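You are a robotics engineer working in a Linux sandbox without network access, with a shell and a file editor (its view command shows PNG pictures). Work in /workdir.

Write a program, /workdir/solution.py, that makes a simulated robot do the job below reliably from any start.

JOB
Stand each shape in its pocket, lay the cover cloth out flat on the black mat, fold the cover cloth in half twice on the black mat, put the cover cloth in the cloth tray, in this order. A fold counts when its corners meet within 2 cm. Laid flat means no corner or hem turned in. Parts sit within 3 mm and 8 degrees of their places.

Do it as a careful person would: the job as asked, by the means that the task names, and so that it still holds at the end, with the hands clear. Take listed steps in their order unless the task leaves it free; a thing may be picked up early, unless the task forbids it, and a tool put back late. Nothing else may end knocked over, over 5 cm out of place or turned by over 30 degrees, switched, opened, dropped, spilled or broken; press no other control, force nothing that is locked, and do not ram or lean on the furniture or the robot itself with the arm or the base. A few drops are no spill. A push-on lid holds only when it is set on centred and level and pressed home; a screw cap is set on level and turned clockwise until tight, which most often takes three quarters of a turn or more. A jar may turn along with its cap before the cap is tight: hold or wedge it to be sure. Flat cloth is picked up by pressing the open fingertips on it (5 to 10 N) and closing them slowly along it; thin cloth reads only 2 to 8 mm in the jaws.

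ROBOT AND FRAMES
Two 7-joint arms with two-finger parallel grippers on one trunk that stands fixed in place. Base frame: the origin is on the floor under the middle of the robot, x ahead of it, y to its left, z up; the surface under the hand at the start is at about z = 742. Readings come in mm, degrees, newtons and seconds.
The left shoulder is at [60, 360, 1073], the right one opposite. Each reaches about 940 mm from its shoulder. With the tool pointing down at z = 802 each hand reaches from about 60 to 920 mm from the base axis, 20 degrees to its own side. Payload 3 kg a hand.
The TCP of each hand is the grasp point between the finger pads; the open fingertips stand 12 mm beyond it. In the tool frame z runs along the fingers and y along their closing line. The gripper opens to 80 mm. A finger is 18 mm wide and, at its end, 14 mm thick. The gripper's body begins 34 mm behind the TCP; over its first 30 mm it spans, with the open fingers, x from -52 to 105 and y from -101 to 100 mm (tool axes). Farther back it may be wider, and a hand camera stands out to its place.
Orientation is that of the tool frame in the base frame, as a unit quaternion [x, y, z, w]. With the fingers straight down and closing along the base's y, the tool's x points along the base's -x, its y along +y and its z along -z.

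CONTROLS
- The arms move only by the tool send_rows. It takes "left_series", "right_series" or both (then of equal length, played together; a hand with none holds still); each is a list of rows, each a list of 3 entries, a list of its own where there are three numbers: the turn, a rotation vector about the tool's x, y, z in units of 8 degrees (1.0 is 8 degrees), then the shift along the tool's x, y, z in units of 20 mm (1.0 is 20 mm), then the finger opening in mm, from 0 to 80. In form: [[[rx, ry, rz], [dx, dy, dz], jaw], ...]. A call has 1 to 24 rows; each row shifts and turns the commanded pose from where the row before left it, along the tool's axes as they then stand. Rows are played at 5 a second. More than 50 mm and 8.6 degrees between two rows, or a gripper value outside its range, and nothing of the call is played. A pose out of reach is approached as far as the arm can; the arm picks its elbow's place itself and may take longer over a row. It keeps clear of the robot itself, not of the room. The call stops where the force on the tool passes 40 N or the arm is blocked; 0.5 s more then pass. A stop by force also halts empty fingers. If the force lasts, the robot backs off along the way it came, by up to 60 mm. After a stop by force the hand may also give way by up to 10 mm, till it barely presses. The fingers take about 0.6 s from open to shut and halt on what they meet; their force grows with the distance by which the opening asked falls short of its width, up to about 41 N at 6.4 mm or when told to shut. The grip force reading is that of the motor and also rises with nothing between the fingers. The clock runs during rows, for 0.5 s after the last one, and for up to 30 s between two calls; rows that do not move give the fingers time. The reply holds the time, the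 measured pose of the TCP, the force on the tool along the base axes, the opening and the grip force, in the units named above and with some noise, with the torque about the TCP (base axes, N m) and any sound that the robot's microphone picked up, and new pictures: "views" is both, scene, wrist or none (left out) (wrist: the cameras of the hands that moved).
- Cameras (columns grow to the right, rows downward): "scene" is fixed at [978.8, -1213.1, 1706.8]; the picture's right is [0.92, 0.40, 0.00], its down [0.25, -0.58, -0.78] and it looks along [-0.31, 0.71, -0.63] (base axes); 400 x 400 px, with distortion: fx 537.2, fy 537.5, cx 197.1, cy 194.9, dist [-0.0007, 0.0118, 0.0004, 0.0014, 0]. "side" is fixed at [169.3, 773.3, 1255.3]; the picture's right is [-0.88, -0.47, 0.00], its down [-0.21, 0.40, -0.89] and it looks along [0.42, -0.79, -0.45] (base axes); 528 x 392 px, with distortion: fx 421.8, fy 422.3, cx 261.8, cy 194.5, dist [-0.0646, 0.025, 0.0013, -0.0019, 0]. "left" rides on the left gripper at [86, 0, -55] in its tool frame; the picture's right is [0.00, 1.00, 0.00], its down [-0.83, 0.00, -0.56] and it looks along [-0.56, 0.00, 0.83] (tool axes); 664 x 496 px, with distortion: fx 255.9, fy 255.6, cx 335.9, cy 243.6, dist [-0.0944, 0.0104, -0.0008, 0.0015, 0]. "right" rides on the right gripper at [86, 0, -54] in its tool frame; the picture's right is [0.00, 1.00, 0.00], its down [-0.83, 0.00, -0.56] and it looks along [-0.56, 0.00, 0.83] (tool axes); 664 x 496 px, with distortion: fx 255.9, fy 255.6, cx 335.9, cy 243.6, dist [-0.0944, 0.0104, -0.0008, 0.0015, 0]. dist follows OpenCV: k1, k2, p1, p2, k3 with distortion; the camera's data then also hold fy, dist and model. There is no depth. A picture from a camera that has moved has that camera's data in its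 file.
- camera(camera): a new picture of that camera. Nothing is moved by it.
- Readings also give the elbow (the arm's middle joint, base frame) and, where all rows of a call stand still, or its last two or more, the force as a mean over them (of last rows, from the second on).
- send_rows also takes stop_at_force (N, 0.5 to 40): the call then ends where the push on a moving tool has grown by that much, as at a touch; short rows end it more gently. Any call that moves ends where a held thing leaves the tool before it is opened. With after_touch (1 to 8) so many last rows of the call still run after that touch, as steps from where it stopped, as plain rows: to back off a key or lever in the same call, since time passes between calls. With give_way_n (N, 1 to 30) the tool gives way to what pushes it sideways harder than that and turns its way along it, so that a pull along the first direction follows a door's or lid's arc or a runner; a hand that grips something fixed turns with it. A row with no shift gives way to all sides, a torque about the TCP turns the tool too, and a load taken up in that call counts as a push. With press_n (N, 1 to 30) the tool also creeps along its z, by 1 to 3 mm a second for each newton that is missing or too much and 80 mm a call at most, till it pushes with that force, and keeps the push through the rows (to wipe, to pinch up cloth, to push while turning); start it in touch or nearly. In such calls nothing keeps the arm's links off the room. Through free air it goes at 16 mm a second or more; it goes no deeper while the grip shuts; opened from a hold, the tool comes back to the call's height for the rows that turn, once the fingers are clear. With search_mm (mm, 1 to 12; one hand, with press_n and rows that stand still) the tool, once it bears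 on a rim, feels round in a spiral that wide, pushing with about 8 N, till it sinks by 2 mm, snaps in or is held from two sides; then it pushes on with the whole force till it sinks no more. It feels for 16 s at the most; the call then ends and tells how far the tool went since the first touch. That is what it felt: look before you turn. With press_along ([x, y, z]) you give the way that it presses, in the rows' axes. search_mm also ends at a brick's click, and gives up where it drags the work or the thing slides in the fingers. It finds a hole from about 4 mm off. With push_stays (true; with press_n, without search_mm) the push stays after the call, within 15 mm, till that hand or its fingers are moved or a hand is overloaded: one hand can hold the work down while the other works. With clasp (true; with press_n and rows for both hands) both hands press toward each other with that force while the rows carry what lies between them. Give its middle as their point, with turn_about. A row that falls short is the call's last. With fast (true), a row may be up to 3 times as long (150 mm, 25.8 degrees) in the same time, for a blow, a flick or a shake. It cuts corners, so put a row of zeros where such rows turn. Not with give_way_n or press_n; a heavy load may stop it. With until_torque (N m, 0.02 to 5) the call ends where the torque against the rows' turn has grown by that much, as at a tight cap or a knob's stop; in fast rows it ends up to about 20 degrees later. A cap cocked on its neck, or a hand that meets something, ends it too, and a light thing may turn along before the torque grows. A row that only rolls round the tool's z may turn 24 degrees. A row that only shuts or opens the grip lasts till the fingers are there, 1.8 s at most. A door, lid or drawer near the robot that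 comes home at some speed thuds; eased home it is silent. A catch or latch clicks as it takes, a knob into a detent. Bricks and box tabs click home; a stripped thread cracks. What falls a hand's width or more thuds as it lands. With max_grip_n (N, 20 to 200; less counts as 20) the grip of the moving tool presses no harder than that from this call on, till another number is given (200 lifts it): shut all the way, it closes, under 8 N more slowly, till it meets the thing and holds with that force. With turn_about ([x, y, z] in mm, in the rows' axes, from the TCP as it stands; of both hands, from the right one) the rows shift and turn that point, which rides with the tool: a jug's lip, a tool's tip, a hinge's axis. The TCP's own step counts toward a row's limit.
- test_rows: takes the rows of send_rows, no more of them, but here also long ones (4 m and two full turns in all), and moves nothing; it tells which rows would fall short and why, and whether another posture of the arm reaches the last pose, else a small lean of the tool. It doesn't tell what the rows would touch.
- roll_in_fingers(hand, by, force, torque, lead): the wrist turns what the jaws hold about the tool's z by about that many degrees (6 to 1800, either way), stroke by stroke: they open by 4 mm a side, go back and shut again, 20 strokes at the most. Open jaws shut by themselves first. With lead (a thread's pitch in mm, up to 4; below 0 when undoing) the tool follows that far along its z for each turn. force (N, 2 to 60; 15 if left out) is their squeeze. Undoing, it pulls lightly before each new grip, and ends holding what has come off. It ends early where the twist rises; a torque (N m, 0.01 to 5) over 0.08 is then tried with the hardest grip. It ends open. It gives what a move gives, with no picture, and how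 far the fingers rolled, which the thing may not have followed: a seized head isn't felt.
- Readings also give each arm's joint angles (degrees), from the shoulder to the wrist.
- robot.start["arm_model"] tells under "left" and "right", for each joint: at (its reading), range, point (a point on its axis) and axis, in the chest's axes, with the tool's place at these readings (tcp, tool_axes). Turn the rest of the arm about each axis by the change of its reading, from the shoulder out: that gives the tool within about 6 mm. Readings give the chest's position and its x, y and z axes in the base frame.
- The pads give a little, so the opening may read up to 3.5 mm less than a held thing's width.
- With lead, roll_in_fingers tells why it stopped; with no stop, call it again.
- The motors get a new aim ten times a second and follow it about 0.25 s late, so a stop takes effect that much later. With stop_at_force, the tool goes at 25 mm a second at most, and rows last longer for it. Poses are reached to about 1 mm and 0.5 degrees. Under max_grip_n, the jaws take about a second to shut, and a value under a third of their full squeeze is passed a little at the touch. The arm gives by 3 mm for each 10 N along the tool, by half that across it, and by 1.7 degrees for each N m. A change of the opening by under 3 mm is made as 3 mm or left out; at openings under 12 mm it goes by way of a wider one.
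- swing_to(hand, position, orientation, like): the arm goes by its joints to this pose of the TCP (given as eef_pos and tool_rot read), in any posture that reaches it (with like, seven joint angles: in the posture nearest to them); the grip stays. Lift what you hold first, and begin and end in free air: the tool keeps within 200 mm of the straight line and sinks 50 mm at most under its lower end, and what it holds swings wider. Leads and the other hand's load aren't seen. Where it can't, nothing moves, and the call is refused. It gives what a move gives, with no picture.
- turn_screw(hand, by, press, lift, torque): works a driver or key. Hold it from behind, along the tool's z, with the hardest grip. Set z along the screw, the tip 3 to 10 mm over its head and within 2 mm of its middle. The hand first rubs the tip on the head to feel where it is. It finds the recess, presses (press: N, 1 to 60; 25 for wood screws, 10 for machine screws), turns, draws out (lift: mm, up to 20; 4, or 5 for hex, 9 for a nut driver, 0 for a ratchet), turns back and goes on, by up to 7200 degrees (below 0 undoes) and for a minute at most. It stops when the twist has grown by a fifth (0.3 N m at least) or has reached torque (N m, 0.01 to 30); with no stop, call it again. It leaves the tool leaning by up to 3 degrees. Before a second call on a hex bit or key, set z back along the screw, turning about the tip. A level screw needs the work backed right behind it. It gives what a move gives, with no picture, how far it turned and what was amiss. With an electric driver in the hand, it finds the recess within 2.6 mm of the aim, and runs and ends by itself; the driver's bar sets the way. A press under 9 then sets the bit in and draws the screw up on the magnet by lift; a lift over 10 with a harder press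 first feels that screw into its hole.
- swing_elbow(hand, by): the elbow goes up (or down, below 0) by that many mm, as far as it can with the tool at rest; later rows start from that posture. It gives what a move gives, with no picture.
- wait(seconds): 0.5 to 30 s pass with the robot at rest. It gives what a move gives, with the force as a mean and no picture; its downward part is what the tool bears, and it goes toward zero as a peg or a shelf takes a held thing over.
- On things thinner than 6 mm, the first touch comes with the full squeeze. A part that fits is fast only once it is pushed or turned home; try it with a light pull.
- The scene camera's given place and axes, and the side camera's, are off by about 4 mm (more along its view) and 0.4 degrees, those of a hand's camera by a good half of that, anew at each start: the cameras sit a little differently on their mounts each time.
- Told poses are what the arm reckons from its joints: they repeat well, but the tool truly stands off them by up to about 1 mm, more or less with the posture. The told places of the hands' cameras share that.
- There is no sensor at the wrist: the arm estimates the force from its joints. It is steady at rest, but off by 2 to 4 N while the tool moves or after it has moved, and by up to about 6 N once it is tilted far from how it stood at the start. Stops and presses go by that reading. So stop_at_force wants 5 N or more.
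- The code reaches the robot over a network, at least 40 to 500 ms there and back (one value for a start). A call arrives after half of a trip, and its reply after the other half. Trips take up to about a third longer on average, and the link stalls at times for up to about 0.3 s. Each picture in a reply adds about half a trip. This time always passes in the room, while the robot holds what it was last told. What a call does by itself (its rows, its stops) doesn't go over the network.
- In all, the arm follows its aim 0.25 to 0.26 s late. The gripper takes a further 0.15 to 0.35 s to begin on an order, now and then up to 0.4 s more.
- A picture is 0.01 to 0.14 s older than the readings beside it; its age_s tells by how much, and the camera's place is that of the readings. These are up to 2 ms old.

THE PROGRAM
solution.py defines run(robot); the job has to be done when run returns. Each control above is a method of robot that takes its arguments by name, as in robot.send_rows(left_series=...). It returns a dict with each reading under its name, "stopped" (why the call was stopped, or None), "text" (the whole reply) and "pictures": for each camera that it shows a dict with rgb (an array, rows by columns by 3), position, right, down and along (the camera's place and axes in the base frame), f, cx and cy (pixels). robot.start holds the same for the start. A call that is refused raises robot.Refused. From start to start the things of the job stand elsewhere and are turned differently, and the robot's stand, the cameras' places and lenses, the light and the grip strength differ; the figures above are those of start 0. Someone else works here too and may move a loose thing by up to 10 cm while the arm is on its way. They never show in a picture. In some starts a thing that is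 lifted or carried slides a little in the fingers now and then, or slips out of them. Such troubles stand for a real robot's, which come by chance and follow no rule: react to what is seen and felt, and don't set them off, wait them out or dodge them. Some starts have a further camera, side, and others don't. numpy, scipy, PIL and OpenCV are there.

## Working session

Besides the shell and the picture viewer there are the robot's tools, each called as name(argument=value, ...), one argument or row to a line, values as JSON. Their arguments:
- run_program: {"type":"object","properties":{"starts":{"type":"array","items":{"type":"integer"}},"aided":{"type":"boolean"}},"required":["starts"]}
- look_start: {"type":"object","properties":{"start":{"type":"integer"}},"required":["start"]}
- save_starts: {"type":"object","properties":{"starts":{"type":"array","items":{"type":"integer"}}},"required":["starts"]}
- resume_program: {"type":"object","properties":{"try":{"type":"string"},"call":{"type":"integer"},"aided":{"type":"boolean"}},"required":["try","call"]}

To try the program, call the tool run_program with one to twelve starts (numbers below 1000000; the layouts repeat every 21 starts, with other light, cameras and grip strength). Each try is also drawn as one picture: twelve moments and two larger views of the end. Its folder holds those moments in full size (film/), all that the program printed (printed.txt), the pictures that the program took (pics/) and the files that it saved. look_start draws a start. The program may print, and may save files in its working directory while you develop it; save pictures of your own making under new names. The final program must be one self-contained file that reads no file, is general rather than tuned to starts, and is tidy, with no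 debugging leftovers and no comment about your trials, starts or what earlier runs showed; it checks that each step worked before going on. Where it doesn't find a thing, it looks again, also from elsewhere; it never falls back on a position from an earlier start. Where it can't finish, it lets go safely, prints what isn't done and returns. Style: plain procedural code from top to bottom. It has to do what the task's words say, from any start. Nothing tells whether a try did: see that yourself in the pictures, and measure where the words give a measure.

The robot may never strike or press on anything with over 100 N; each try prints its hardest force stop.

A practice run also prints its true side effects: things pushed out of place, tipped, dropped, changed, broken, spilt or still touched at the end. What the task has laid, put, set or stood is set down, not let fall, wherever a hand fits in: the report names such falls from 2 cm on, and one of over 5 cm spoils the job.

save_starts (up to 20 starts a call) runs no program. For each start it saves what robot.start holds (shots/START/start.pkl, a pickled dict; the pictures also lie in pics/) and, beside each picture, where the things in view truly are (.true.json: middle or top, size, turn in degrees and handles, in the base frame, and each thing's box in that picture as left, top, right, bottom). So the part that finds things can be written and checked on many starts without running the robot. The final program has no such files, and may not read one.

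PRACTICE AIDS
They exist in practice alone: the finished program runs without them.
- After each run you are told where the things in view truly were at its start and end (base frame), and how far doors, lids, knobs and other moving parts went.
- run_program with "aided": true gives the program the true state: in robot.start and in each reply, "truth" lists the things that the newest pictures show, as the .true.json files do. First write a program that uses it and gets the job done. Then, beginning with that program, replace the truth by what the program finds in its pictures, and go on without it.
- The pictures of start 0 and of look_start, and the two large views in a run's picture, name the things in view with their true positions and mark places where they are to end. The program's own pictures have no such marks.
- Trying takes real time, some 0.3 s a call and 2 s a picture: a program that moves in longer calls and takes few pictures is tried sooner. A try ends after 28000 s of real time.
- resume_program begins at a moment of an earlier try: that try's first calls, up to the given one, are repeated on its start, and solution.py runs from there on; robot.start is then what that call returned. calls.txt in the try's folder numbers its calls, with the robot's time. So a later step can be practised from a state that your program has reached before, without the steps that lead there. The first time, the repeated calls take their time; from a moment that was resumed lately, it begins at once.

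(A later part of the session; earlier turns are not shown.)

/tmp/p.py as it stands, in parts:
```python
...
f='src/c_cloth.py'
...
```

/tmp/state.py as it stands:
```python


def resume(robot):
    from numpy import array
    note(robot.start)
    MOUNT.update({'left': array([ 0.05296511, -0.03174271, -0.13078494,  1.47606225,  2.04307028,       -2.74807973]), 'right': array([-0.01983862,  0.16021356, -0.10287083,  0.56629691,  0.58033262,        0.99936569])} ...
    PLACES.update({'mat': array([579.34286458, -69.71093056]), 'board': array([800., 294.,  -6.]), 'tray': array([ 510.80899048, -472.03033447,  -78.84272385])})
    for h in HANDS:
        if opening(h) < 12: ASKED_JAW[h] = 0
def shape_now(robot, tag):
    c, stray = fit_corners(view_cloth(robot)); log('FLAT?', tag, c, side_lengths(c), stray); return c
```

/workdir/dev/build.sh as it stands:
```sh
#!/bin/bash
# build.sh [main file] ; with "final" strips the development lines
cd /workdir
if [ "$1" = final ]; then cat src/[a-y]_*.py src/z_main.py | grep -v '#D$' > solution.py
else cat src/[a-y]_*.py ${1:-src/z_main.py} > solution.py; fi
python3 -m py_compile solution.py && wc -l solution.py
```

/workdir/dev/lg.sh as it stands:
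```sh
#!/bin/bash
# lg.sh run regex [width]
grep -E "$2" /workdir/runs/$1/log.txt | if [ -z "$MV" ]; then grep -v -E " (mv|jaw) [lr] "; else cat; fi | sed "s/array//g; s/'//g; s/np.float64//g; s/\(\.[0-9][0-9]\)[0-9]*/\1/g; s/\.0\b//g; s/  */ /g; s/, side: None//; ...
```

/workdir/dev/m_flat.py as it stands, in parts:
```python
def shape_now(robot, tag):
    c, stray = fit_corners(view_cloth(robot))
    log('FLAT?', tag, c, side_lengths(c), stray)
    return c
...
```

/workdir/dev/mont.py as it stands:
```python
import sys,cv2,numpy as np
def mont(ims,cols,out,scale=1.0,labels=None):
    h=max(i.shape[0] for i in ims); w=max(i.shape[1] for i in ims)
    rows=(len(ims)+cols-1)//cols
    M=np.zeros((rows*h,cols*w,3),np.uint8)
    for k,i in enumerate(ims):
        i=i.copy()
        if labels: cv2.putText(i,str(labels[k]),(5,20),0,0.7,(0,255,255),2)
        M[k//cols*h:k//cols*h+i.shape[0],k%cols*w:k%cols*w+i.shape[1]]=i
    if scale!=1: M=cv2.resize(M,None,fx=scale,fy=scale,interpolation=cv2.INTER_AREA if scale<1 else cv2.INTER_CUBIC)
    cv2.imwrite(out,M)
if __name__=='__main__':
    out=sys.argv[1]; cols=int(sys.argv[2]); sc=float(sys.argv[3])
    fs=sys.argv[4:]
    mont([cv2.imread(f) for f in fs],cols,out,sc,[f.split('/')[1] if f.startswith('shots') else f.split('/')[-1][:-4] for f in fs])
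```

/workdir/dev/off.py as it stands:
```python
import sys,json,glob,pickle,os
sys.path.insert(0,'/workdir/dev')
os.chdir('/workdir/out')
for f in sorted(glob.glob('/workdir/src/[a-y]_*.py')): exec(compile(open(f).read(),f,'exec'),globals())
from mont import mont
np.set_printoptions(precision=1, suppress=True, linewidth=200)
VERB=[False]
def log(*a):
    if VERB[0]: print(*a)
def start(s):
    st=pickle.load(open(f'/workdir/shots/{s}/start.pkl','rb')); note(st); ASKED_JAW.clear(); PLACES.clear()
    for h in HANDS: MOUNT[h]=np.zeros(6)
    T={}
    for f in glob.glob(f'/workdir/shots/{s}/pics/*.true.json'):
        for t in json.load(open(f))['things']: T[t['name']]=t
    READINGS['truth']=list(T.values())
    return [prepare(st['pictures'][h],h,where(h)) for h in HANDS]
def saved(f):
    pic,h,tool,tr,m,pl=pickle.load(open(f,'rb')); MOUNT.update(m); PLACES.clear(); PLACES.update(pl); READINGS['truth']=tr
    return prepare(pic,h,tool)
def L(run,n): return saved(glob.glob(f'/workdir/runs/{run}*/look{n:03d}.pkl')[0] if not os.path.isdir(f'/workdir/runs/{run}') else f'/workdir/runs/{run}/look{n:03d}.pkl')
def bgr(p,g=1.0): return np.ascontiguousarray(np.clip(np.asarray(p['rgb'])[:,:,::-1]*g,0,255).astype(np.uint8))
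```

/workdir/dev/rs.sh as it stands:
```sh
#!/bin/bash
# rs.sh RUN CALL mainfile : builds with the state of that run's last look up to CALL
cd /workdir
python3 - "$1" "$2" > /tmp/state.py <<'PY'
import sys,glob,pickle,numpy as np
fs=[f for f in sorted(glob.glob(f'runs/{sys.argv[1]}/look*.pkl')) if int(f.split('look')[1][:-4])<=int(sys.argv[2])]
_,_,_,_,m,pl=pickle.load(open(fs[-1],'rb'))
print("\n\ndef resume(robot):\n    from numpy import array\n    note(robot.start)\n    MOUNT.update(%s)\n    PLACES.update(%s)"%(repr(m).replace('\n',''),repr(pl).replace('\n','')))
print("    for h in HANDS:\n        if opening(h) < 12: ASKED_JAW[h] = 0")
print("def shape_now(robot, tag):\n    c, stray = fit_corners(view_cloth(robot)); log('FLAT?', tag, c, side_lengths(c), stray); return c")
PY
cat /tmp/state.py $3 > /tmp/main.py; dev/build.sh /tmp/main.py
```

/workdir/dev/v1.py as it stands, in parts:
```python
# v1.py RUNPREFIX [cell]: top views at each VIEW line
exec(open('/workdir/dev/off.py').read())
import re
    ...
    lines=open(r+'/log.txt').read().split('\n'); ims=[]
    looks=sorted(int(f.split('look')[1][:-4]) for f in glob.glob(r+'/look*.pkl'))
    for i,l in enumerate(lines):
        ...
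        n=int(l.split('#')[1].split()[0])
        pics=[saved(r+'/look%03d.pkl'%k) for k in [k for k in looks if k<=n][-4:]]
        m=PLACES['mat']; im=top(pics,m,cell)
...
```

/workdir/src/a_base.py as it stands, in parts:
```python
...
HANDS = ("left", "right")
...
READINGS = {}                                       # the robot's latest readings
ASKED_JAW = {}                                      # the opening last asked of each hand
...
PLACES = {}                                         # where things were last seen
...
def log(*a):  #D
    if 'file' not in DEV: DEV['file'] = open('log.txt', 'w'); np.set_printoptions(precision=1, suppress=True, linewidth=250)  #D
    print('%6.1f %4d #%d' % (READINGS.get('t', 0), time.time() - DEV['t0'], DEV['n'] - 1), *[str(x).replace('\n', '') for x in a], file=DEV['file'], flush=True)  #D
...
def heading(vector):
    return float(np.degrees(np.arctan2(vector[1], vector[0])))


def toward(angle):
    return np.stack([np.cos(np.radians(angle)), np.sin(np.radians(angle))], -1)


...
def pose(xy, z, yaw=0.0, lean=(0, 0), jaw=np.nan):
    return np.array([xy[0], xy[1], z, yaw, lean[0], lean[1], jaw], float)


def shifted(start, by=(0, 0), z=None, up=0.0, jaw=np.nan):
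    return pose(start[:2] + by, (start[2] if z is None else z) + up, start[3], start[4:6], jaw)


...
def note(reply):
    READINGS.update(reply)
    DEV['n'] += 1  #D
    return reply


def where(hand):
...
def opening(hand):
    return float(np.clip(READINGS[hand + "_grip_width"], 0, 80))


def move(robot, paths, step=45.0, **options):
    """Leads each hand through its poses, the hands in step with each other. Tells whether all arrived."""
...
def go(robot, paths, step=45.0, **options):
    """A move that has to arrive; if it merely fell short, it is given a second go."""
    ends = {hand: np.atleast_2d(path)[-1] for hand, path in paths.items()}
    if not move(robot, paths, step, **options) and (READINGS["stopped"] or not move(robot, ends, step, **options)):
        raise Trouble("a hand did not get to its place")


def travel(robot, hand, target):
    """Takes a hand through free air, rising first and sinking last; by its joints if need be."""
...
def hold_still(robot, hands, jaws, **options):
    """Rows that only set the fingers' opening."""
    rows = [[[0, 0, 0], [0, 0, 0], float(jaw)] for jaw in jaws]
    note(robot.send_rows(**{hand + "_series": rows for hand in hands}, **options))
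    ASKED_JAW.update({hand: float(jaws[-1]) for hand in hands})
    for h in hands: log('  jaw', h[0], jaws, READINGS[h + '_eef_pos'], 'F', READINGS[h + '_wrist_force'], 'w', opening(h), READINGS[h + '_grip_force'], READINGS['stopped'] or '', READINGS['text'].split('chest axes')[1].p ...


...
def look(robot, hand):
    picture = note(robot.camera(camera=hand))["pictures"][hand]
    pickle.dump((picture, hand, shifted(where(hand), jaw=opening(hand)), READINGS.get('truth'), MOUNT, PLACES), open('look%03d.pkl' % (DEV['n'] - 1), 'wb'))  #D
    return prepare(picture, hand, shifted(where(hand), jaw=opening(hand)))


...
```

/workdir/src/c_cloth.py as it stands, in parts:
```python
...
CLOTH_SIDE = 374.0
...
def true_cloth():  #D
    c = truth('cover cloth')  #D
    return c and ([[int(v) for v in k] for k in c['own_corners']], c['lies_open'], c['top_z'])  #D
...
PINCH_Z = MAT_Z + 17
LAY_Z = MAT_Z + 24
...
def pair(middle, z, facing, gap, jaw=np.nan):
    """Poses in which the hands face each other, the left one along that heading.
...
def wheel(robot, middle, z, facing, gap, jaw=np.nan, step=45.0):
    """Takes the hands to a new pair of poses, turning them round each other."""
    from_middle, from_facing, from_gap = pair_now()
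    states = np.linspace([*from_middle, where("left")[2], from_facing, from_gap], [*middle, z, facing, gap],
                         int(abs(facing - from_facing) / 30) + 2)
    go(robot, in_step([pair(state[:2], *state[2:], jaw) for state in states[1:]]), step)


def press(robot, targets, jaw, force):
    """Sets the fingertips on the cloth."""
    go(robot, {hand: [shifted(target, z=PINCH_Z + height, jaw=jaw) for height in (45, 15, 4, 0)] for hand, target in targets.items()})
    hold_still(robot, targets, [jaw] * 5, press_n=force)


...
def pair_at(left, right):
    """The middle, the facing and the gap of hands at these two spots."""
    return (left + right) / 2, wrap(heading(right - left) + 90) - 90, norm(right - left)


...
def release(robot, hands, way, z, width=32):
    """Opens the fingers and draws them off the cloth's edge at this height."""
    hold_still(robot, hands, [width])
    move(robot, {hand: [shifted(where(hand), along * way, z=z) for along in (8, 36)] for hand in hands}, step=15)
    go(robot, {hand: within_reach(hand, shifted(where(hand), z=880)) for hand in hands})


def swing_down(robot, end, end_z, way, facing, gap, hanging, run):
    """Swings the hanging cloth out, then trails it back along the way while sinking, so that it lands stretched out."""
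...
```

```bash
cd /workdir; cat > dev/m_x.py <<'E'
def jrows(robot, hands, a, b, step=4, dz=0.0):
    js = np.linspace(a, b, int(round(abs(a - b) / step)) + 1)[1:]
    rows = [[[0, 0, 0], [0, 0, -0.002 - dz / 20 / len(js)], float(j)] for j in js]
    note(robot.send_rows(**{h + '_series': rows for h in hands}))
    ASKED_JAW.update({h: float(b) for h in hands})
def trial(robot, xy, w, F, travel, ease, tilt=0, grip=200):
    t = pose(xy, PINCH_Z, 180, (tilt, 0))
    press(robot, {'right': t}, w, F)
    k0 = np.array(true_cloth()[0]) if true_cloth() else None
    jrows(robot, ['right'], w, w - travel)
    f1 = READINGS['right_wrist_force'][2]; g1 = READINGS['right_grip_force']
    if ease: move(robot, {'right': shifted(where('right'), up=ease)})
    hold_still(robot, ['right'], [0], max_grip_n=grip)
    a = (opening('right'), READINGS['right_grip_force'])
    here = where('right')
    move(robot, {'right': shifted(here, up=45)}, step=15)
    look(robot, 'right')
    log('TRIAL', xy, w, F, travel, ease, tilt, 'F', f1, g1, a, opening('right'), READINGS['right_grip_force'], true_cloth()[0])
    move(robot, {'right': shifted(here, up=1)}, step=15)
    hold_still(robot, ['right'], [0] * 3, press_n=8)
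    jrows(robot, ['right'], 8, 80, 6, dz=-3)
    move(robot, {'right': shifted(here, up=45)}, step=25)
def run(robot):
    resume(robot)
    try:
        travel(robot, 'left', pose((480, 300), 950))
        travel(robot, 'right', pose((622, -72), 850, 180))
        look(robot, 'right')
        for y, w, F, tr, e, tilt in [(-72, 55, 8, 33, 2, 0), (-72 - 56, 55, 8, 41, 0, 0), (-72 + 56, 46, 8, 33, 0, 0), (-72 - 112, 55, 15, 33, 3.5, 0), (-72 + 112, 55, 8, 33, 2, -16), (-72, 78, 8, 64, 0, 0)]:
            trial(robot, (622, y), w, F, tr, e, tilt)
    except Exception:
        log('TROUBLE', traceback.format_exc().replace('\n', ' | ')[-300:])
E
dev/rs.sh 046_start5 147 dev/m_x.py
```

```text
1591 solution.py
```

resume_program(
  try="046_start5",
  call=147,
  aided=true,
)

```text
start 5: the program ran to its end; ended at 392 s after 66 calls; force stops 0; side effects: none; picture: runs/047_start5/film.png
truly, at the start (base frame, mm): shape board middle [726.0, 286.0, 750.0], turned -138.0 degrees; square prism middle [538.0, 350.0, 762.0], turned 6.0 degrees; thick cylinder middle [480.0, 256.0, 758.0], turned -84.0 degrees; hexagonal prism middle [514.0, 175.0, 761.0], turned 121.0 degrees; triangular prism middle [444.0, 339.0, 760.0], turned -114.0 degrees; thin cylinder middle [558.0, 244.0, 765.0], turned 81.0 degrees; flat slab middle [442.0, 179.0, 758.0], turned -108.0 degrees; diamond prism middle [512.0, 408.0, 760.0], turned -23.0 degrees; oval prism middle [674.0, 461.0, 759.0], turned -97.0 degrees; cover cloth middle [652.0, -38.0, 763.0], its own corners [[544.0, 43.0, 750.0], [596.0, -104.0, 743.0], [652.0, -55.0, 793.0], [719.0, 68.0, 743.0]], 28% lying open; black mat top [630.0, -70.0, 742.0], turned -90.0 degrees; cloth tray top [572.0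, -492.0, 744.0], turned -102.0 degrees; cloth tray middle [572.0, -492.0, 757.0], turned -102.0 degrees
truly, at the end (base frame, mm): shape board middle [726.0, 286.0, 750.0], turned -138.0 degrees; square prism middle [538.0, 350.0, 762.0], turned 6.0 degrees; thick cylinder middle [480.0, 256.0, 758.0], turned -84.0 degrees; hexagonal prism middle [514.0, 175.0, 761.0], turned 121.0 degrees; triangular prism middle [444.0, 339.0, 760.0], turned -114.0 degrees; thin cylinder middle [558.0, 244.0, 765.0], turned 81.0 degrees; flat slab middle [442.0, 179.0, 758.0], turned -108.0 degrees; diamond prism middle [512.0, 408.0, 760.0], turned -23.0 degrees; oval prism middle [674.0, 461.0, 759.0], turned -97.0 degrees; cover cloth middle [594.0, -81.0, 747.0], its own corners [[683.0, -242.0, 746.0], [699.0, -217.0, 744.0], [707.0, 41.0, 743.0], [678.0, 22.0, 753.0]], 44% lying open; black mat top [630.0, -70.0, 742.0], turned -90.0 degrees; cloth tray top [572.0, -492.0, 744.0], turned -102.0 degrees; cloth tray middle [572.0, -492.0, 757.0], turned -102.0 degrees
```

```bash
cd /workdir; dev/lg.sh 047_start5 "TRIAL|TROUBLE" 220; cat > dev/v4.py <<'E'
# v4.py "RUN:cond;..." [cols] [top,bottom,left,right] [scale]: crops round the fingertips
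import sys; A=sys.argv[1:]; sys.argv=sys.argv[:1]
exec(open('/workdir/dev/off.py').read())
box=[int(v) for v in (A[2] if len(A)>2 else '200,440,212,452').split(',')]; sc=float(A[3]) if len(A)>3 else 1.25
ims=[]
for spec in A[0].split(';'):
  r,ns=spec.split(':')
  for n in sorted(int(f.split('look')[1][:-4]) for f in glob.glob('/workdir/runs/'+r+'/look*.pkl')):
    p=saved('/workdir/runs/'+r+'/look%03d.pkl'%n); z=p['tool'][2]
    if not eval(ns): continue
    im=cv2.resize(bgr(p,1.7)[box[0]:box[1],box[2]:box[3]],None,fx=sc,fy=sc,interpolation=cv2.INTER_CUBIC if sc>1 else cv2.INTER_AREA); cv2.putText(im,r[:3]+' #%d %s'%(n,p['hand'][0]),(5,14),0,0.45,(0,0,255),1); ims.append(im)
mont(ims,int(A[1]) if len(A)>1 else 4,'m1.png')
E
python3 dev/v4.py "047_start5:n>0" 4 "120,400,192,472" 1.1
```

```text
 266.4 572 #10 TRIAL (622, -72) 55 8 33 2 0 F 7.9 1.1 (2, 41) 2 40.9 [[645, -249, 743], [664, -223, 744], [670, 78, 743], [641, 106, 744]]
 285.4 635 #20 TRIAL (622, -128) 55 8 41 0 0 F 7.7 0.1 (2.5, 40.9) 2.5 41.1 [[660, -226, 743], [672, -181, 743], [682, 56, 743], [659, 76, 743]]
 314.4 730 #30 TRIAL (622, -16) 46 8 33 0 0 F 6.9 4 (3.4, 40.8) 3.4 40.9 [[660, -254, 743], [676, -227, 745], [690, 22, 764], [673, 37, 743]]
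 332.7 825 #41 TRIAL (622, -184) 55 15 33 3.5 0 F 12.4 1.1 (2.3, 40.8) 2.3 40.9 [[668, -201, 743], [669, -209, 767], [695, 35, 743], [673, 52, 743]]
 361.5 936 #52 TRIAL (622, 40) 55 8 33 2 -16 F 8.5 0 (2.9, 11.4) 2.9 11 [[678, -223, 743], [677, -232, 754], [684, 40, 818], [664, 43, 789]]
 384 1005 #62 TRIAL (622, -72) 78 8 64 0 0 F 3.1 0.1 (2.2, 40.7) 2.2 41.1 [[683, -242, 746], [701, -217, 745], [711, -12, 743], [678, -25, 749]]
```

View /workdir/out/m1.png

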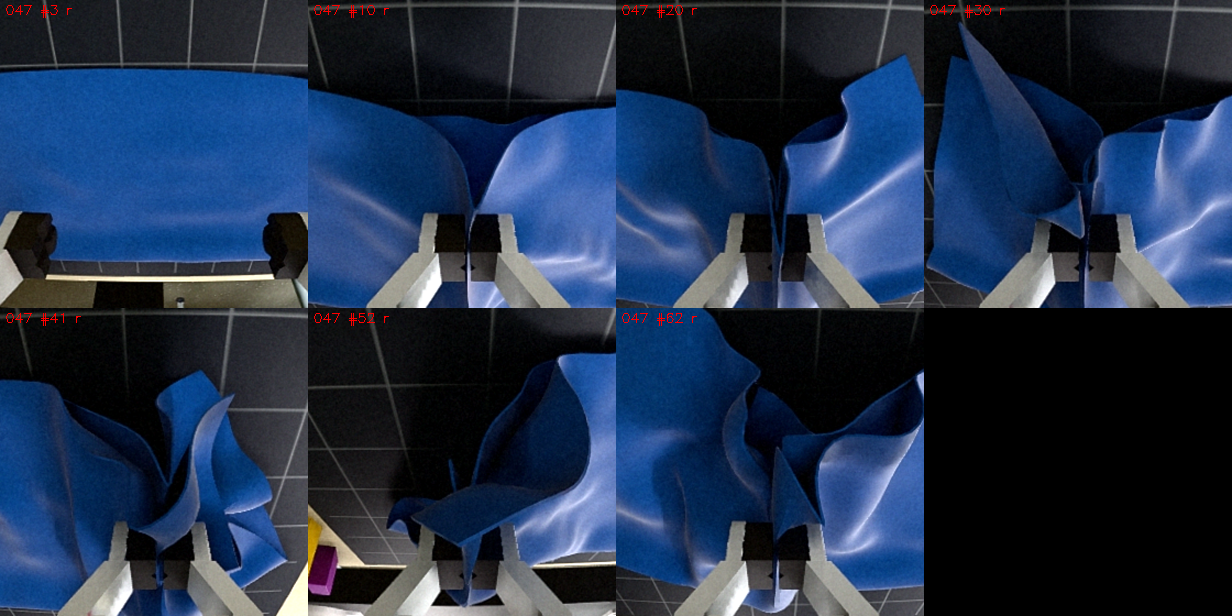

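```bash
cd /workdir; cat > dev/m_x.py <<'E'
def jrows(robot, hands, a, b, step=4, dz=0.0):
    js = np.linspace(a, b, int(round(abs(a - b) / step)) + 1)[1:]
    rows = [[[0, 0, 0], [0, 0, -0.002 - dz / 20 / len(js)], float(j)] for j in js]
    note(robot.send_rows(**{h + '_series': rows for h in hands}))
    ASKED_JAW.update({h: float(b) for h in hands})
def run(robot):
    resume(robot)
    try:
        travel(robot, 'left', pose((480, 300), 950))
        travel(robot, 'right', pose((622, -72), 850, 180))
        w = 58
        press(robot, {'right': pose((624, -72), PINCH_Z, 180)}, w, 8)
        look(robot, 'right')
        for j in (50, 42, 34, 26, 18, 12):
            jrows(robot, ['right'], w, j); w = j
            look(robot, 'right'); log('TRIAL', opening('right'), READINGS['right_grip_force'], READINGS['right_wrist_force'], true_cloth()[0])
        hold_still(robot, ['right'], [0], max_grip_n=20)
        look(robot, 'right'); log('TRIAL', opening('right'), READINGS['right_grip_force'], READINGS['right_wrist_force'], true_cloth()[0])
        for up in (12, 25):
            move(robot, {'right': shifted(where('right'), up=up)}, step=15)
            look(robot, 'right'); log('TRIAL', opening('right'), READINGS['right_grip_force'], READINGS['right_wrist_force'], true_cloth()[0])
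    except Exception:
        log('TROUBLE', traceback.format_exc().replace('\n', ' | ')[-300:])
E
dev/rs.sh 046_start5 147 dev/m_x.py
```

```text
1582 solution.py
```

resume_program(
  try="046_start5",
  call=147,
  aided=true,
)

```text
start 5: the program ran to its end; ended at 273 s after 23 calls; force stops 0; side effects: cover cloth is still touched; picture: runs/048_start5/film.png
truly, at the start (base frame, mm): shape board middle [726.0, 286.0, 750.0], turned -138.0 degrees; square prism middle [538.0, 350.0, 762.0], turned 6.0 degrees; thick cylinder middle [480.0, 256.0, 758.0], turned -84.0 degrees; hexagonal prism middle [514.0, 175.0, 761.0], turned 121.0 degrees; triangular prism middle [444.0, 339.0, 760.0], turned -114.0 degrees; thin cylinder middle [558.0, 244.0, 765.0], turned 81.0 degrees; flat slab middle [442.0, 179.0, 758.0], turned -108.0 degrees; diamond prism middle [512.0, 408.0, 760.0], turned -23.0 degrees; oval prism middle [674.0, 461.0, 759.0], turned -97.0 degrees; cover cloth middle [652.0, -38.0, 763.0], its own corners [[544.0, 43.0, 750.0], [596.0, -104.0, 743.0], [652.0, -55.0, 793.0], [719.0, 68.0, 743.0]], 28% lying open; black mat top [630.0, -70.0, 742.0], turned -90.0 degrees; cloth tray top [572.0, -492.0, 744.0], turned -102.0 degrees; cloth tray middle [572.0, -492.0, 757.0], turned -102.0 degrees
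truly, at the end (base frame, mm): shape board middle [726.0, 286.0, 750.0], turned -138.0 degrees; square prism middle [538.0, 350.0, 762.0], turned 6.0 degrees; thick cylinder middle [480.0, 256.0, 758.0], turned -84.0 degrees; hexagonal prism middle [514.0, 175.0, 761.0], turned 121.0 degrees; triangular prism middle [444.0, 339.0, 760.0], turned -114.0 degrees; thin cylinder middle [558.0, 244.0, 765.0], turned 81.0 degrees; flat slab middle [442.0, 179.0, 758.0], turned -108.0 degrees; diamond prism middle [512.0, 408.0, 760.0], turned -23.0 degrees; oval prism middle [674.0, 461.0, 759.0], turned -97.0 degrees; cover cloth middle [560.0, -72.0, 748.0], its own corners [[646.0, -248.0, 743.0], [660.0, -231.0, 745.0], [665.0, 87.0, 743.0], [643.0, 104.0, 743.0]], 48% lying open; black mat top [630.0, -70.0, 742.0], turned -90.0 degrees; cloth tray top [572.0, -492.0, 744.0], turned -102.0 degrees; cloth tray middle [572.0, -492.0, 757.0], turned -102.0 degrees
```

```bash
cd /workdir; dev/lg.sh 048_start5 "TRIAL|TROUBLE" 220; python3 dev/v4.py "048_start5:n>0" 5 "230,400,247,417" 1.7
```

```text
 260.1 25 #7 TRIAL 49 1 [0.8, -2.4, 6.8] [[640, -256, 743], [645, -253, 747], [645, 112, 743], [640, 109, 743]]
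 261.7 32 #9 TRIAL 40.3 1 [1.1, -1.7, 6.5] [[644, -251, 743], [649, -247, 747], [649, 107, 743], [643, 104, 743]]
 263.3 39 #11 TRIAL 32 0.8 [0.2, -1.9, 7.4] [[645, -249, 743], [652, -243, 747], [652, 102, 743], [644, 103, 743]]
 265.9 48 #13 TRIAL 26.3 0 [0.2, -0.5, 5.7] [[646, -248, 743], [656, -237, 745], [656, 98, 743], [644, 103, 743]]
 267.8 55 #15 TRIAL 16 1.4 [0, -0.5, 6.5] [[646, -248, 743], [659, -232, 745], [660, 93, 743], [644, 103, 743]]
 269.2 61 #17 TRIAL 12.4 2.1 [0.3, -0.7, 6.3] [[646, -248, 743], [660, -231, 745], [660, 93, 743], [644, 104, 743]]
 271 69 #19 TRIAL 2.2 19.7 [-1.1, -0.2, 6.3] [[646, -248, 743], [660, -230, 745], [660, 93, 743], [644, 104, 743]]
 272 73 #21 TRIAL 2.2 20.4 [0.7, -1.5, 1] [[646, -248, 743], [660, -231, 745], [660, 93, 743], [644, 104, 743]]
 273.2 79 #23 TRIAL 2.2 19.6 [0.6, 0.7, 1.1] [[646, -248, 743], [660, -231, 745], [665, 87, 743], [643, 104, 743]]
```

View /workdir/out/m1.png

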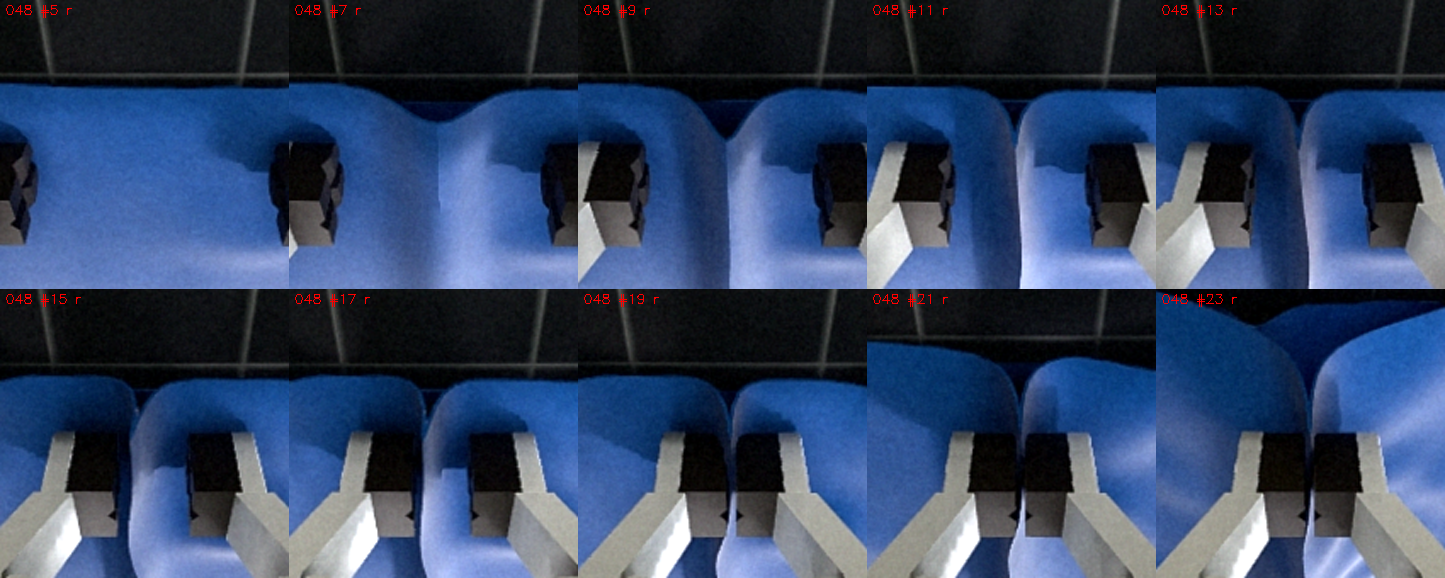

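```bash
cd /workdir; cat > dev/m_x.py <<'E'
def jrows(robot, hands, a, b, step=4, dz=0.0):
    js = np.linspace(a, b, int(round(abs(a - b) / step)) + 1)[1:]
    rows = [[[0, 0, 0], [0, 0, -0.002 - dz / 20 / len(js)], float(j)] for j in js]
    note(robot.send_rows(**{h + '_series': rows for h in hands}))
    ASKED_JAW.update({h: float(b) for h in hands})
def st(tag=''):
    log('TRIAL', tag, [(opening(h), READINGS[h + '_grip_force'], READINGS[h + '_wrist_force'][2]) for h in HANDS], READINGS['stopped'], true_cloth()[0])
def run(robot):
    resume(robot)
    try:
        w = 55
        middle, facing, gap = pair_at(np.array([472., -72]), np.array([624., -72]))
        wheel(robot, middle, 880, facing, gap, w)
        press(robot, pair(middle, PINCH_Z - 3, facing, gap), w, 20)
        st()
        for j in (45, 35, 22):
            jrows(robot, HANDS, w, j); w = j
            look(robot, 'right'); st()
        move(robot, {h: shifted(where(h), up=5) for h in HANDS})
        hold_still(robot, HANDS, [0], max_grip_n=30)
        look(robot, 'right'); st()
        wheel(robot, middle, 800, facing, gap + 1, step=20)
        look(robot, 'right'); look(robot, 'left'); st()
    except Exception:
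        log('TROUBLE', traceback.format_exc().replace('\n', ' | ')[-300:])
E
dev/rs.sh 046_start5 147 dev/m_x.py
```

```text
1584 solution.py
```

resume_program(
  try="046_start5",
  call=147,
  aided=true,
)

```text
start 5: the program ran to its end; ended at 268 s after 15 calls; force stops 0; side effects: cover cloth is still touched; picture: runs/049_start5/film.png
truly, at the start (base frame, mm): shape board middle [726.0, 286.0, 750.0], turned -138.0 degrees; square prism middle [538.0, 350.0, 762.0], turned 6.0 degrees; thick cylinder middle [480.0, 256.0, 758.0], turned -84.0 degrees; hexagonal prism middle [514.0, 175.0, 761.0], turned 121.0 degrees; triangular prism middle [444.0, 339.0, 760.0], turned -114.0 degrees; thin cylinder middle [558.0, 244.0, 765.0], turned 81.0 degrees; flat slab middle [442.0, 179.0, 758.0], turned -108.0 degrees; diamond prism middle [512.0, 408.0, 760.0], turned -23.0 degrees; oval prism middle [674.0, 461.0, 759.0], turned -97.0 degrees; cover cloth middle [652.0, -38.0, 763.0], its own corners [[544.0, 43.0, 750.0], [596.0, -104.0, 743.0], [652.0, -55.0, 793.0], [719.0, 68.0, 743.0]], 28% lying open; black mat top [630.0, -70.0, 742.0], turned -90.0 degrees; cloth tray top [572.0, -492.0, 744.0], turned -102.0 degrees; cloth tray middle [572.0, -492.0, 757.0], turned -102.0 degrees
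truly, at the end (base frame, mm): shape board middle [726.0, 286.0, 750.0], turned -138.0 degrees; square prism middle [538.0, 350.0, 762.0], turned 6.0 degrees; thick cylinder middle [480.0, 256.0, 758.0], turned -84.0 degrees; hexagonal prism middle [514.0, 175.0, 761.0], turned 121.0 degrees; triangular prism middle [444.0, 339.0, 760.0], turned -114.0 degrees; thin cylinder middle [558.0, 244.0, 765.0], turned 81.0 degrees; flat slab middle [442.0, 179.0, 758.0], turned -108.0 degrees; diamond prism middle [512.0, 408.0, 760.0], turned -23.0 degrees; oval prism middle [674.0, 461.0, 759.0], turned -97.0 degrees; cover cloth middle [550.0, -75.0, 753.0], its own corners [[636.0, -234.0, 743.0], [644.0, -226.0, 746.0], [631.0, 87.0, 743.0], [624.0, 92.0, 743.0]], 43% lying open; black mat top [630.0, -70.0, 742.0], turned -90.0 degrees; cloth tray top [572.0, -492.0, 744.0], turned -102.0 degrees; cloth tray middle [572.0, -492.0, 757.0], turned -102.0 degrees
```

```bash
cd /workdir; dev/lg.sh 049_start5 "TRIAL|TROUBLE" 220; python3 dev/v4.py "049_start5:n>0" 6 "200,400,232,432" 1.2
```

```text
 255.9 17 #3 TRIAL [(54.5, 0.1, 18), (54.5, 0.2, 22.1)] None [[636, -261, 743], [642, -258, 747], [639, 115, 743], [635, 112, 743]]
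 257.7 26 #5 TRIAL [(43.7, 2.3, 18), (44.6, 2.5, 20.4)] None [[641, -255, 743], [646, -252, 747], [640, 112, 743], [636, 109, 743]]
 259.5 35 #7 TRIAL [(41.2, 0, 0.2), (40.3, 0.2, 3.9)] None [[644, -249, 743], [649, -247, 747], [640, 108, 743], [637, 105, 743]]
 263 49 #9 TRIAL [(20.5, 0.5, 2.8), (21.6, 0.1, 5.1)] None [[638, -248, 743], [644, -245, 746], [639, 100, 743], [632, 103, 743]]
 266.4 63 #12 TRIAL [(3.4, 26, 2.2), (2, 24.9, 1.9)] None [[638, -248, 743], [646, -241, 745], [637, 100, 743], [629, 103, 743]]
 267.7 71 #15 TRIAL [(2.9, 24.2, -0.1), (2, 24.9, 3.8)] None [[636, -234, 743], [644, -226, 746], [631, 87, 743], [624, 92, 743]]
```

View /workdir/out/m1.png

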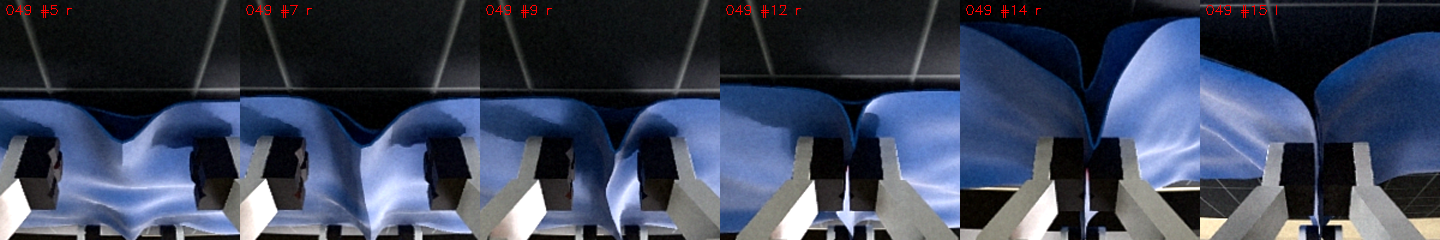

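```bash
cd /workdir; cat > dev/m_x.py <<'E'
def jrows(robot, hands, a, b, step=4, dz=0.0, **o):
    js = np.linspace(a, b, int(round(abs(a - b) / step)) + 1)[1:]
    rows = [[[0, 0, 0], [0, 0, -0.002 - dz / 20 / len(js)], float(j)] for j in js]
    note(robot.send_rows(**{h + '_series': rows for h in hands}, **o))
    log('TRIAL rows', READINGS['stopped'], READINGS['text'].split('chest axes')[1].partition('\n')[2][:300])
    ASKED_JAW.update({h: float(b) for h in hands})
def st(tag=''):
    log('TRIAL', tag, [(opening(h), READINGS[h + '_grip_force'], READINGS[h + '_wrist_force'][2]) for h in HANDS], READINGS['stopped'], true_cloth()[0])
def run(robot):
    resume(robot)
    try:
        w = 55
        middle, facing, gap = pair_at(np.array([472., -72]), np.array([624., -72]))
        wheel(robot, middle, 880, facing, gap, w)
        press(robot, pair(middle, PINCH_Z - 3, facing, gap), w, 14)
        st()
        for j in (40, 20):
            jrows(robot, HANDS, w, j, press_n=14); w = j
            look(robot, 'right'); st()
        hold_still(robot, HANDS, [0], max_grip_n=30, press_n=6)
        look(robot, 'right'); st()
        wheel(robot, middle, 800, facing, gap + 1, step=20)
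        look(robot, 'right'); st()
        wheel(robot, middle, 850, facing, gap + 1, step=20)
        way = toward(-90)
        swing_down(robot, PLACES["mat"] + [-90, -130], LAY_Z, way, facing, gap + 1, CLOTH_SIDE / 2 - 55 / 4, 298)
        look(robot, 'right'); st()
        release(robot, HANDS, way, LAY_Z - 4)
        shape_now(robot, 2)
    except Exception:
        log('TROUBLE', traceback.format_exc().replace('\n', ' | ')[-300:])
E
dev/rs.sh 046_start5 147 dev/m_x.py
```

```text
1590 solution.py
```

resume_program(
  try="046_start5",
  call=147,
  aided=true,
)

```text
start 5: the program ran to its end; ended at 288 s after 26 calls; force stops 0; side effects: none; picture: runs/050_start5/film.png
truly, at the start (base frame, mm): shape board middle [726.0, 286.0, 750.0], turned -138.0 degrees; square prism middle [538.0, 350.0, 762.0], turned 6.0 degrees; thick cylinder middle [480.0, 256.0, 758.0], turned -84.0 degrees; hexagonal prism middle [514.0, 175.0, 761.0], turned 121.0 degrees; triangular prism middle [444.0, 339.0, 760.0], turned -114.0 degrees; thin cylinder middle [558.0, 244.0, 765.0], turned 81.0 degrees; flat slab middle [442.0, 179.0, 758.0], turned -108.0 degrees; diamond prism middle [512.0, 408.0, 760.0], turned -23.0 degrees; oval prism middle [674.0, 461.0, 759.0], turned -97.0 degrees; cover cloth middle [652.0, -38.0, 763.0], its own corners [[544.0, 43.0, 750.0], [596.0, -104.0, 743.0], [652.0, -55.0, 793.0], [719.0, 68.0, 743.0]], 28% lying open; black mat top [630.0, -70.0, 742.0], turned -90.0 degrees; cloth tray top [572.0, -492.0, 744.0], turned -102.0 degrees; cloth tray middle [572.0, -492.0, 757.0], turned -102.0 degrees
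truly, at the end (base frame, mm): shape board middle [726.0, 286.0, 750.0], turned -138.0 degrees; square prism middle [538.0, 350.0, 762.0], turned 6.0 degrees; thick cylinder middle [480.0, 256.0, 758.0], turned -84.0 degrees; hexagonal prism middle [514.0, 175.0, 761.0], turned 121.0 degrees; triangular prism middle [444.0, 339.0, 760.0], turned -114.0 degrees; thin cylinder middle [558.0, 244.0, 765.0], turned 81.0 degrees; flat slab middle [442.0, 179.0, 758.0], turned -108.0 degrees; diamond prism middle [512.0, 408.0, 760.0], turned -23.0 degrees; oval prism middle [674.0, 461.0, 759.0], turned -97.0 degrees; cover cloth middle [559.0, -139.0, 745.0], its own corners [[649.0, -51.0, 743.0], [668.0, -80.0, 743.0], [662.0, -69.0, 743.0], [650.0, -54.0, 745.0]], 27% lying open; black mat top [630.0, -70.0, 742.0], turned -90.0 degrees; cloth tray top [572.0, -492.0, 744.0], turned -102.0 degrees; cloth tray middle [572.0, -492.0, 757.0], turned -102.0 degrees
```

```bash
cd /workdir; dev/lg.sh 050_start5 "TRIAL|TROUBLE|SWING|VIEW|FLAT" 220; python3 dev/v4.py "050_start5:n>0" 5 "100,400,182,482" 0.95
```

```text
 255.9 13 #3 TRIAL [(54.9, 0.1, 13.8), (54.5, 0, 16.4)] None [[636, -261, 743], [642, -258, 747], [639, 115, 743], [635, 112, 743]]
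 257.9 21 #4 TRIAL rows None 
 257.9 23 #5 TRIAL [(38.3, 1.3, 14.1), (38.2, 1.5, 13)] None [[642, -251, 743], [647, -248, 747], [642, 108, 743], [638, 105, 743]]
 261.9 41 #6 TRIAL rows None 
 261.9 43 #7 TRIAL [(18.5, 2.8, 14), (18.5, 2.9, 15.5)] None [[641, -244, 743], [648, -239, 747], [642, 98, 743], [639, 96, 743]]
 264 54 #9 TRIAL [(2.9, 21.9, 6.8), (2.5, 22.7, 6.3)] None [[644, -239, 743], [653, -228, 745], [643, 93, 743], [640, 92, 743]]
 265.4 61 #11 TRIAL [(2.9, 21.6, -0.7), (2.5, 22.6, 0.4)] None [[646, -227, 743], [656, -213, 746], [646, 87, 744], [642, 87, 743]]
 270.3 78 #14 SWING [540.4 98.4] [ 540.4 -199.6] [ 540.4 -199.6] 153 ([[633, -52, 750], [640, -75, 773], [634, -15, 762], [628, -34, 751]], 0.06, 941)
 273.7 99 #16 TRIAL [(2.9, 22, 1.6), (2.5, 22.7, 2.7)] None [[635, -31, 743], [661, -66, 743], [643, -35, 743], [635, -29, 743]]
 287.4 136 #26 VIEW ([[649, -51, 743], [668, -80, 743], [662, -69, 743], [650, -54, 745]], 0.27, 772)
 287.4 136 #26 FLAT? 2 [[ 673.2 -47.6] [ 482.4 -34.9] [ 450.9 -224.9] [ 636.9 -249.4]] [191.3 192.6 187.6 205. ] 22.50
```

View /workdir/out/m1.png

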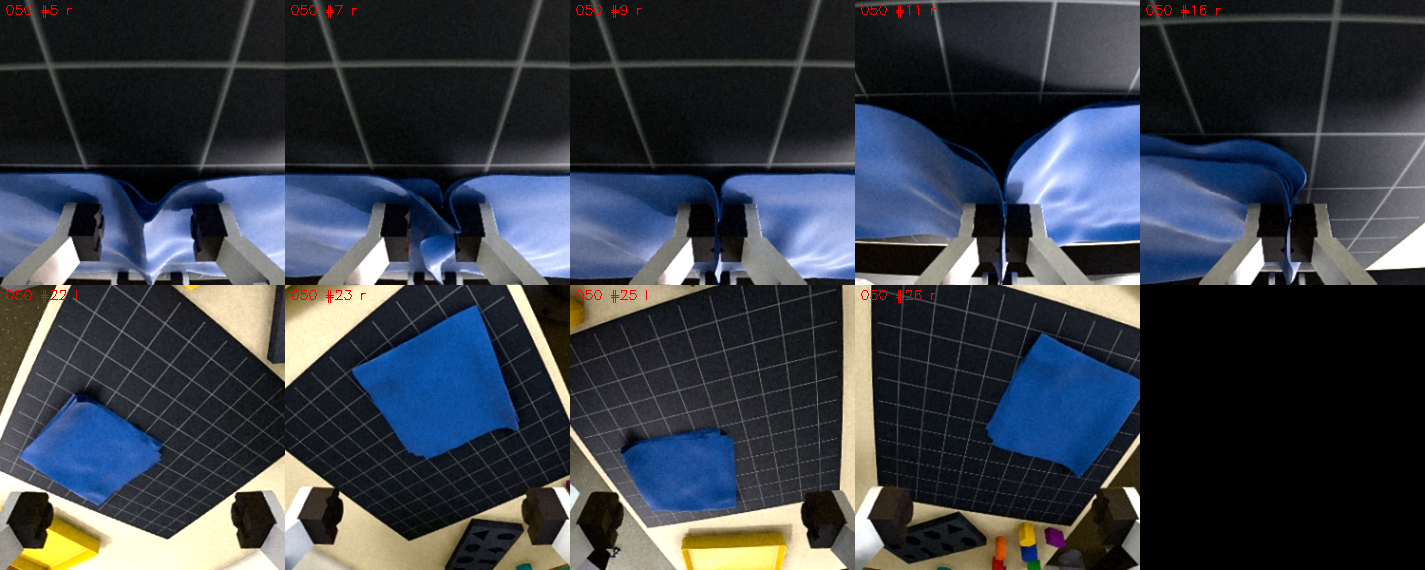

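```bash
cd /workdir; cat > dev/x_lib.py <<'E'
def st(tag=''):
    log('TRIAL', tag, [(opening(h), int(READINGS[h + '_grip_force']), int(READINGS[h + '_wrist_force'][2])) for h in HANDS], READINGS['stopped'] or '', (true_cloth() or [0])[0])
def pinch2(robot, targets, w, F, stops, looks=True):
    press(robot, targets, w, F)
    for j in stops:
        hold_still(robot, targets, list(np.linspace(w, j, int(round((w - j) / 4.5)) + 1)[1:]), press_n=F); w = j
        if looks: look(robot, 'right'); st(j)
    hold_still(robot, targets, [0], max_grip_n=30, press_n=3)
    look(robot, 'right'); st('shut')
def fold2(robot, spots, w=42, F=14, stops=(26, 12)):
    middle, facing, gap = pair_at(*np.array(spots, float))
    wheel(robot, middle, 880, facing, gap, w)
    pinch2(robot, pair(middle, PINCH_Z - 3, facing, gap), w, F, stops)
    wheel(robot, middle, 850, 0, gap + 1, step=20)
    way = toward(-90)
    swing_down(robot, PLACES["mat"] + [-90, -130], LAY_Z, way, 0, gap + 1, CLOTH_SIDE / 2 - 10, 298)
    look(robot, 'right'); st('laid')
    release(robot, HANDS, way, LAY_Z + 7)
    return shape_now(robot, 2)
def carry(robot, corners, w=30, bite=23, F=12, share=0.5, stops=(20, 12)):
    _, _, near_right, far_right = corners
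    yaw = heading(far_right - near_right)
    grip = pose(near_right + share * (far_right - near_right) + (bite - w / 2) * toward(yaw + 90), PINCH_Z, yaw, 3 * toward(yaw + 90))
    travel(robot, "right", shifted(grip, z=850, jaw=w))
    pinch2(robot, {"right": grip}, w, F, stops)
    tray, way = PLACES["tray"][:2], toward(PLACES["tray"][2])
    path = [pose(tray + along * way, z, PLACES["tray"][2] + 90)
            for along, z in ((-220, 935), (-160, 910), (-90, 900), (-10, 835), (45, 778), (72, LAY_Z + 2))]
    go(robot, {"right": [shifted(grip, z=805), shifted(grip, -20 * way, z=900), path[0]]}, step=20)
    look(robot, 'left'); st('hang')
    go(robot, {"right": path[1:]}, step=20)
    look(robot, 'right'); st('down')
    release(robot, ["right"], way, LAY_Z + 9)
    travel(robot, 'right', pose(PLACES['tray'][:2] + [0, 60], 900, -60, jaw=80)); look(robot, 'right'); st('tray')
E
cat > /tmp/m.py <<'E'
def run(robot):
    resume(robot)
    try:
        carry(robot, fold2(robot, [[472, -72], [624, -72]]))
    except Exception:
        log('TROUBLE', traceback.format_exc().replace('\n', ' | ')[-300:])
E
cat dev/x_lib.py /tmp/m.py > dev/m_x.py; dev/rs.sh 046_start5 147 dev/m_x.py
```

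```text
1599 solution.py
```

resume_program(
  try="046_start5",
  call=147,
  aided=true,
)

```text
start 5: the program ran to its end; ended at 316 s after 42 calls; force stops 0; side effects: none; picture: runs/051_start5/film.png
truly, at the start (base frame, mm): shape board middle [726.0, 286.0, 750.0], turned -138.0 degrees; square prism middle [538.0, 350.0, 762.0], turned 6.0 degrees; thick cylinder middle [480.0, 256.0, 758.0], turned -84.0 degrees; hexagonal prism middle [514.0, 175.0, 761.0], turned 121.0 degrees; triangular prism middle [444.0, 339.0, 760.0], turned -114.0 degrees; thin cylinder middle [558.0, 244.0, 765.0], turned 81.0 degrees; flat slab middle [442.0, 179.0, 758.0], turned -108.0 degrees; diamond prism middle [512.0, 408.0, 760.0], turned -23.0 degrees; oval prism middle [674.0, 461.0, 759.0], turned -97.0 degrees; cover cloth middle [652.0, -38.0, 763.0], its own corners [[544.0, 43.0, 750.0], [596.0, -104.0, 743.0], [652.0, -55.0, 793.0], [719.0, 68.0, 743.0]], 28% lying open; black mat top [630.0, -70.0, 742.0], turned -90.0 degrees; cloth tray top [572.0, -492.0, 744.0], turned -102.0 degrees; cloth tray middle [572.0, -492.0, 757.0], turned -102.0 degrees
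truly, at the end (base frame, mm): shape board middle [726.0, 286.0, 750.0], turned -138.0 degrees; square prism middle [538.0, 350.0, 762.0], turned 6.0 degrees; thick cylinder middle [480.0, 256.0, 758.0], turned -84.0 degrees; hexagonal prism middle [514.0, 175.0, 761.0], turned 121.0 degrees; triangular prism middle [444.0, 339.0, 760.0], turned -114.0 degrees; thin cylinder middle [558.0, 244.0, 765.0], turned 81.0 degrees; flat slab middle [442.0, 179.0, 758.0], turned -108.0 degrees; diamond prism middle [512.0, 408.0, 760.0], turned -23.0 degrees; oval prism middle [674.0, 461.0, 759.0], turned -97.0 degrees; cover cloth middle [571.0, -493.0, 747.0], its own corners [[675.0, -426.0, 745.0], [645.0, -415.0, 745.0], [674.0, -421.0, 749.0], [671.0, -421.0, 747.0]], 26% lying open; black mat top [630.0, -70.0, 742.0], turned -90.0 degrees; cloth tray top [569.0, -505.0, 744.0], turned -102.0 degrees; cloth tray middle [569.0, -505.0, 757.0], turned -102.0 degrees
```

```bash
cd /workdir; dev/lg.sh 051_start5 "TRIAL|TROUBLE|SWING|VIEW|FLAT" 220; python3 dev/v4.py "051_start5:n>0" 7 "100,400,182,482" 0.75
```

```text
 257.2 23 #5 TRIAL 26 [(24.8, 1, 14), (25.4, 2, 15)] [[643, -250, 743], [648, -247, 747], [641, 108, 743], [637, 105, 743]]
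 259.1 33 #7 TRIAL 12 [(10.1, 1, 15), (10.8, 2, 15)] [[644, -243, 743], [649, -239, 748], [641, 102, 743], [638, 99, 743]]
 261.8 48 #9 TRIAL shut [(3.1, 24, 2), (2.5, 23, 3)] [[643, -242, 743], [647, -238, 747], [642, 97, 743], [638, 96, 743]]
 267.3 70 #12 SWING [540.4 98.4] [ 540.4 -199.6] [ 540.4 -199.6] 153 ([[631, -54, 753], [629, -80, 769], [635, -19, 767], [628, -37, 755]], 0.06, 943)
 270 91 #14 TRIAL laid [(3.1, 23, 0), (2.5, 24, 3)] [[636, -34, 743], [652, -57, 743], [644, -38, 743], [635, -31, 743]]
 284.4 121 #24 VIEW ([[636, -34, 743], [652, -57, 743], [644, -37, 743], [635, -31, 743]], 0.26, 773)
 284.4 122 #24 FLAT? 2 [[ 649.8 -28.7] [ 463.5 -25.4] [ 450.2 -210.6] [ 640.8 -227.6]] [186.3 185.7 191.4 199.1] 11.46
 295.9 147 #29 TRIAL 20 [(79.9, 0, 0), (18.2, 2, 12)] [[636, -39, 743], [652, -62, 743], [644, -43, 743], [636, -36, 743]]
 297.5 156 #31 TRIAL 12 [(79.9, 0, 0), (14, 0, 2)] [[637, -41, 743], [652, -64, 743], [644, -45, 743], [636, -38, 743]]
 300.2 172 #33 TRIAL shut [(79.9, 0, 0), (3.1, 25, 2)] [[637, -43, 743], [652, -64, 743], [645, -47, 743], [636, -41, 743]]
 303.8 195 #35 TRIAL hang [(79.9, 0, 0), (3.1, 25, 2)] [[685, -290, 744], [679, -301, 744], [703, -267, 749], [695, -267, 746]]
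 308.6 230 #37 TRIAL down [(79.9, 0, 0), (3.1, 26, 2)] [[678, -413, 745], [647, -402, 745], [676, -408, 749], [673, -407, 747]]
 315.9 249 #42 TRIAL tray [(79.9, 0, 0), (79.7, 0, 1)] [[675, -426, 745], [645, -415, 745], [674, -421, 749], [671, -421, 747]]
```

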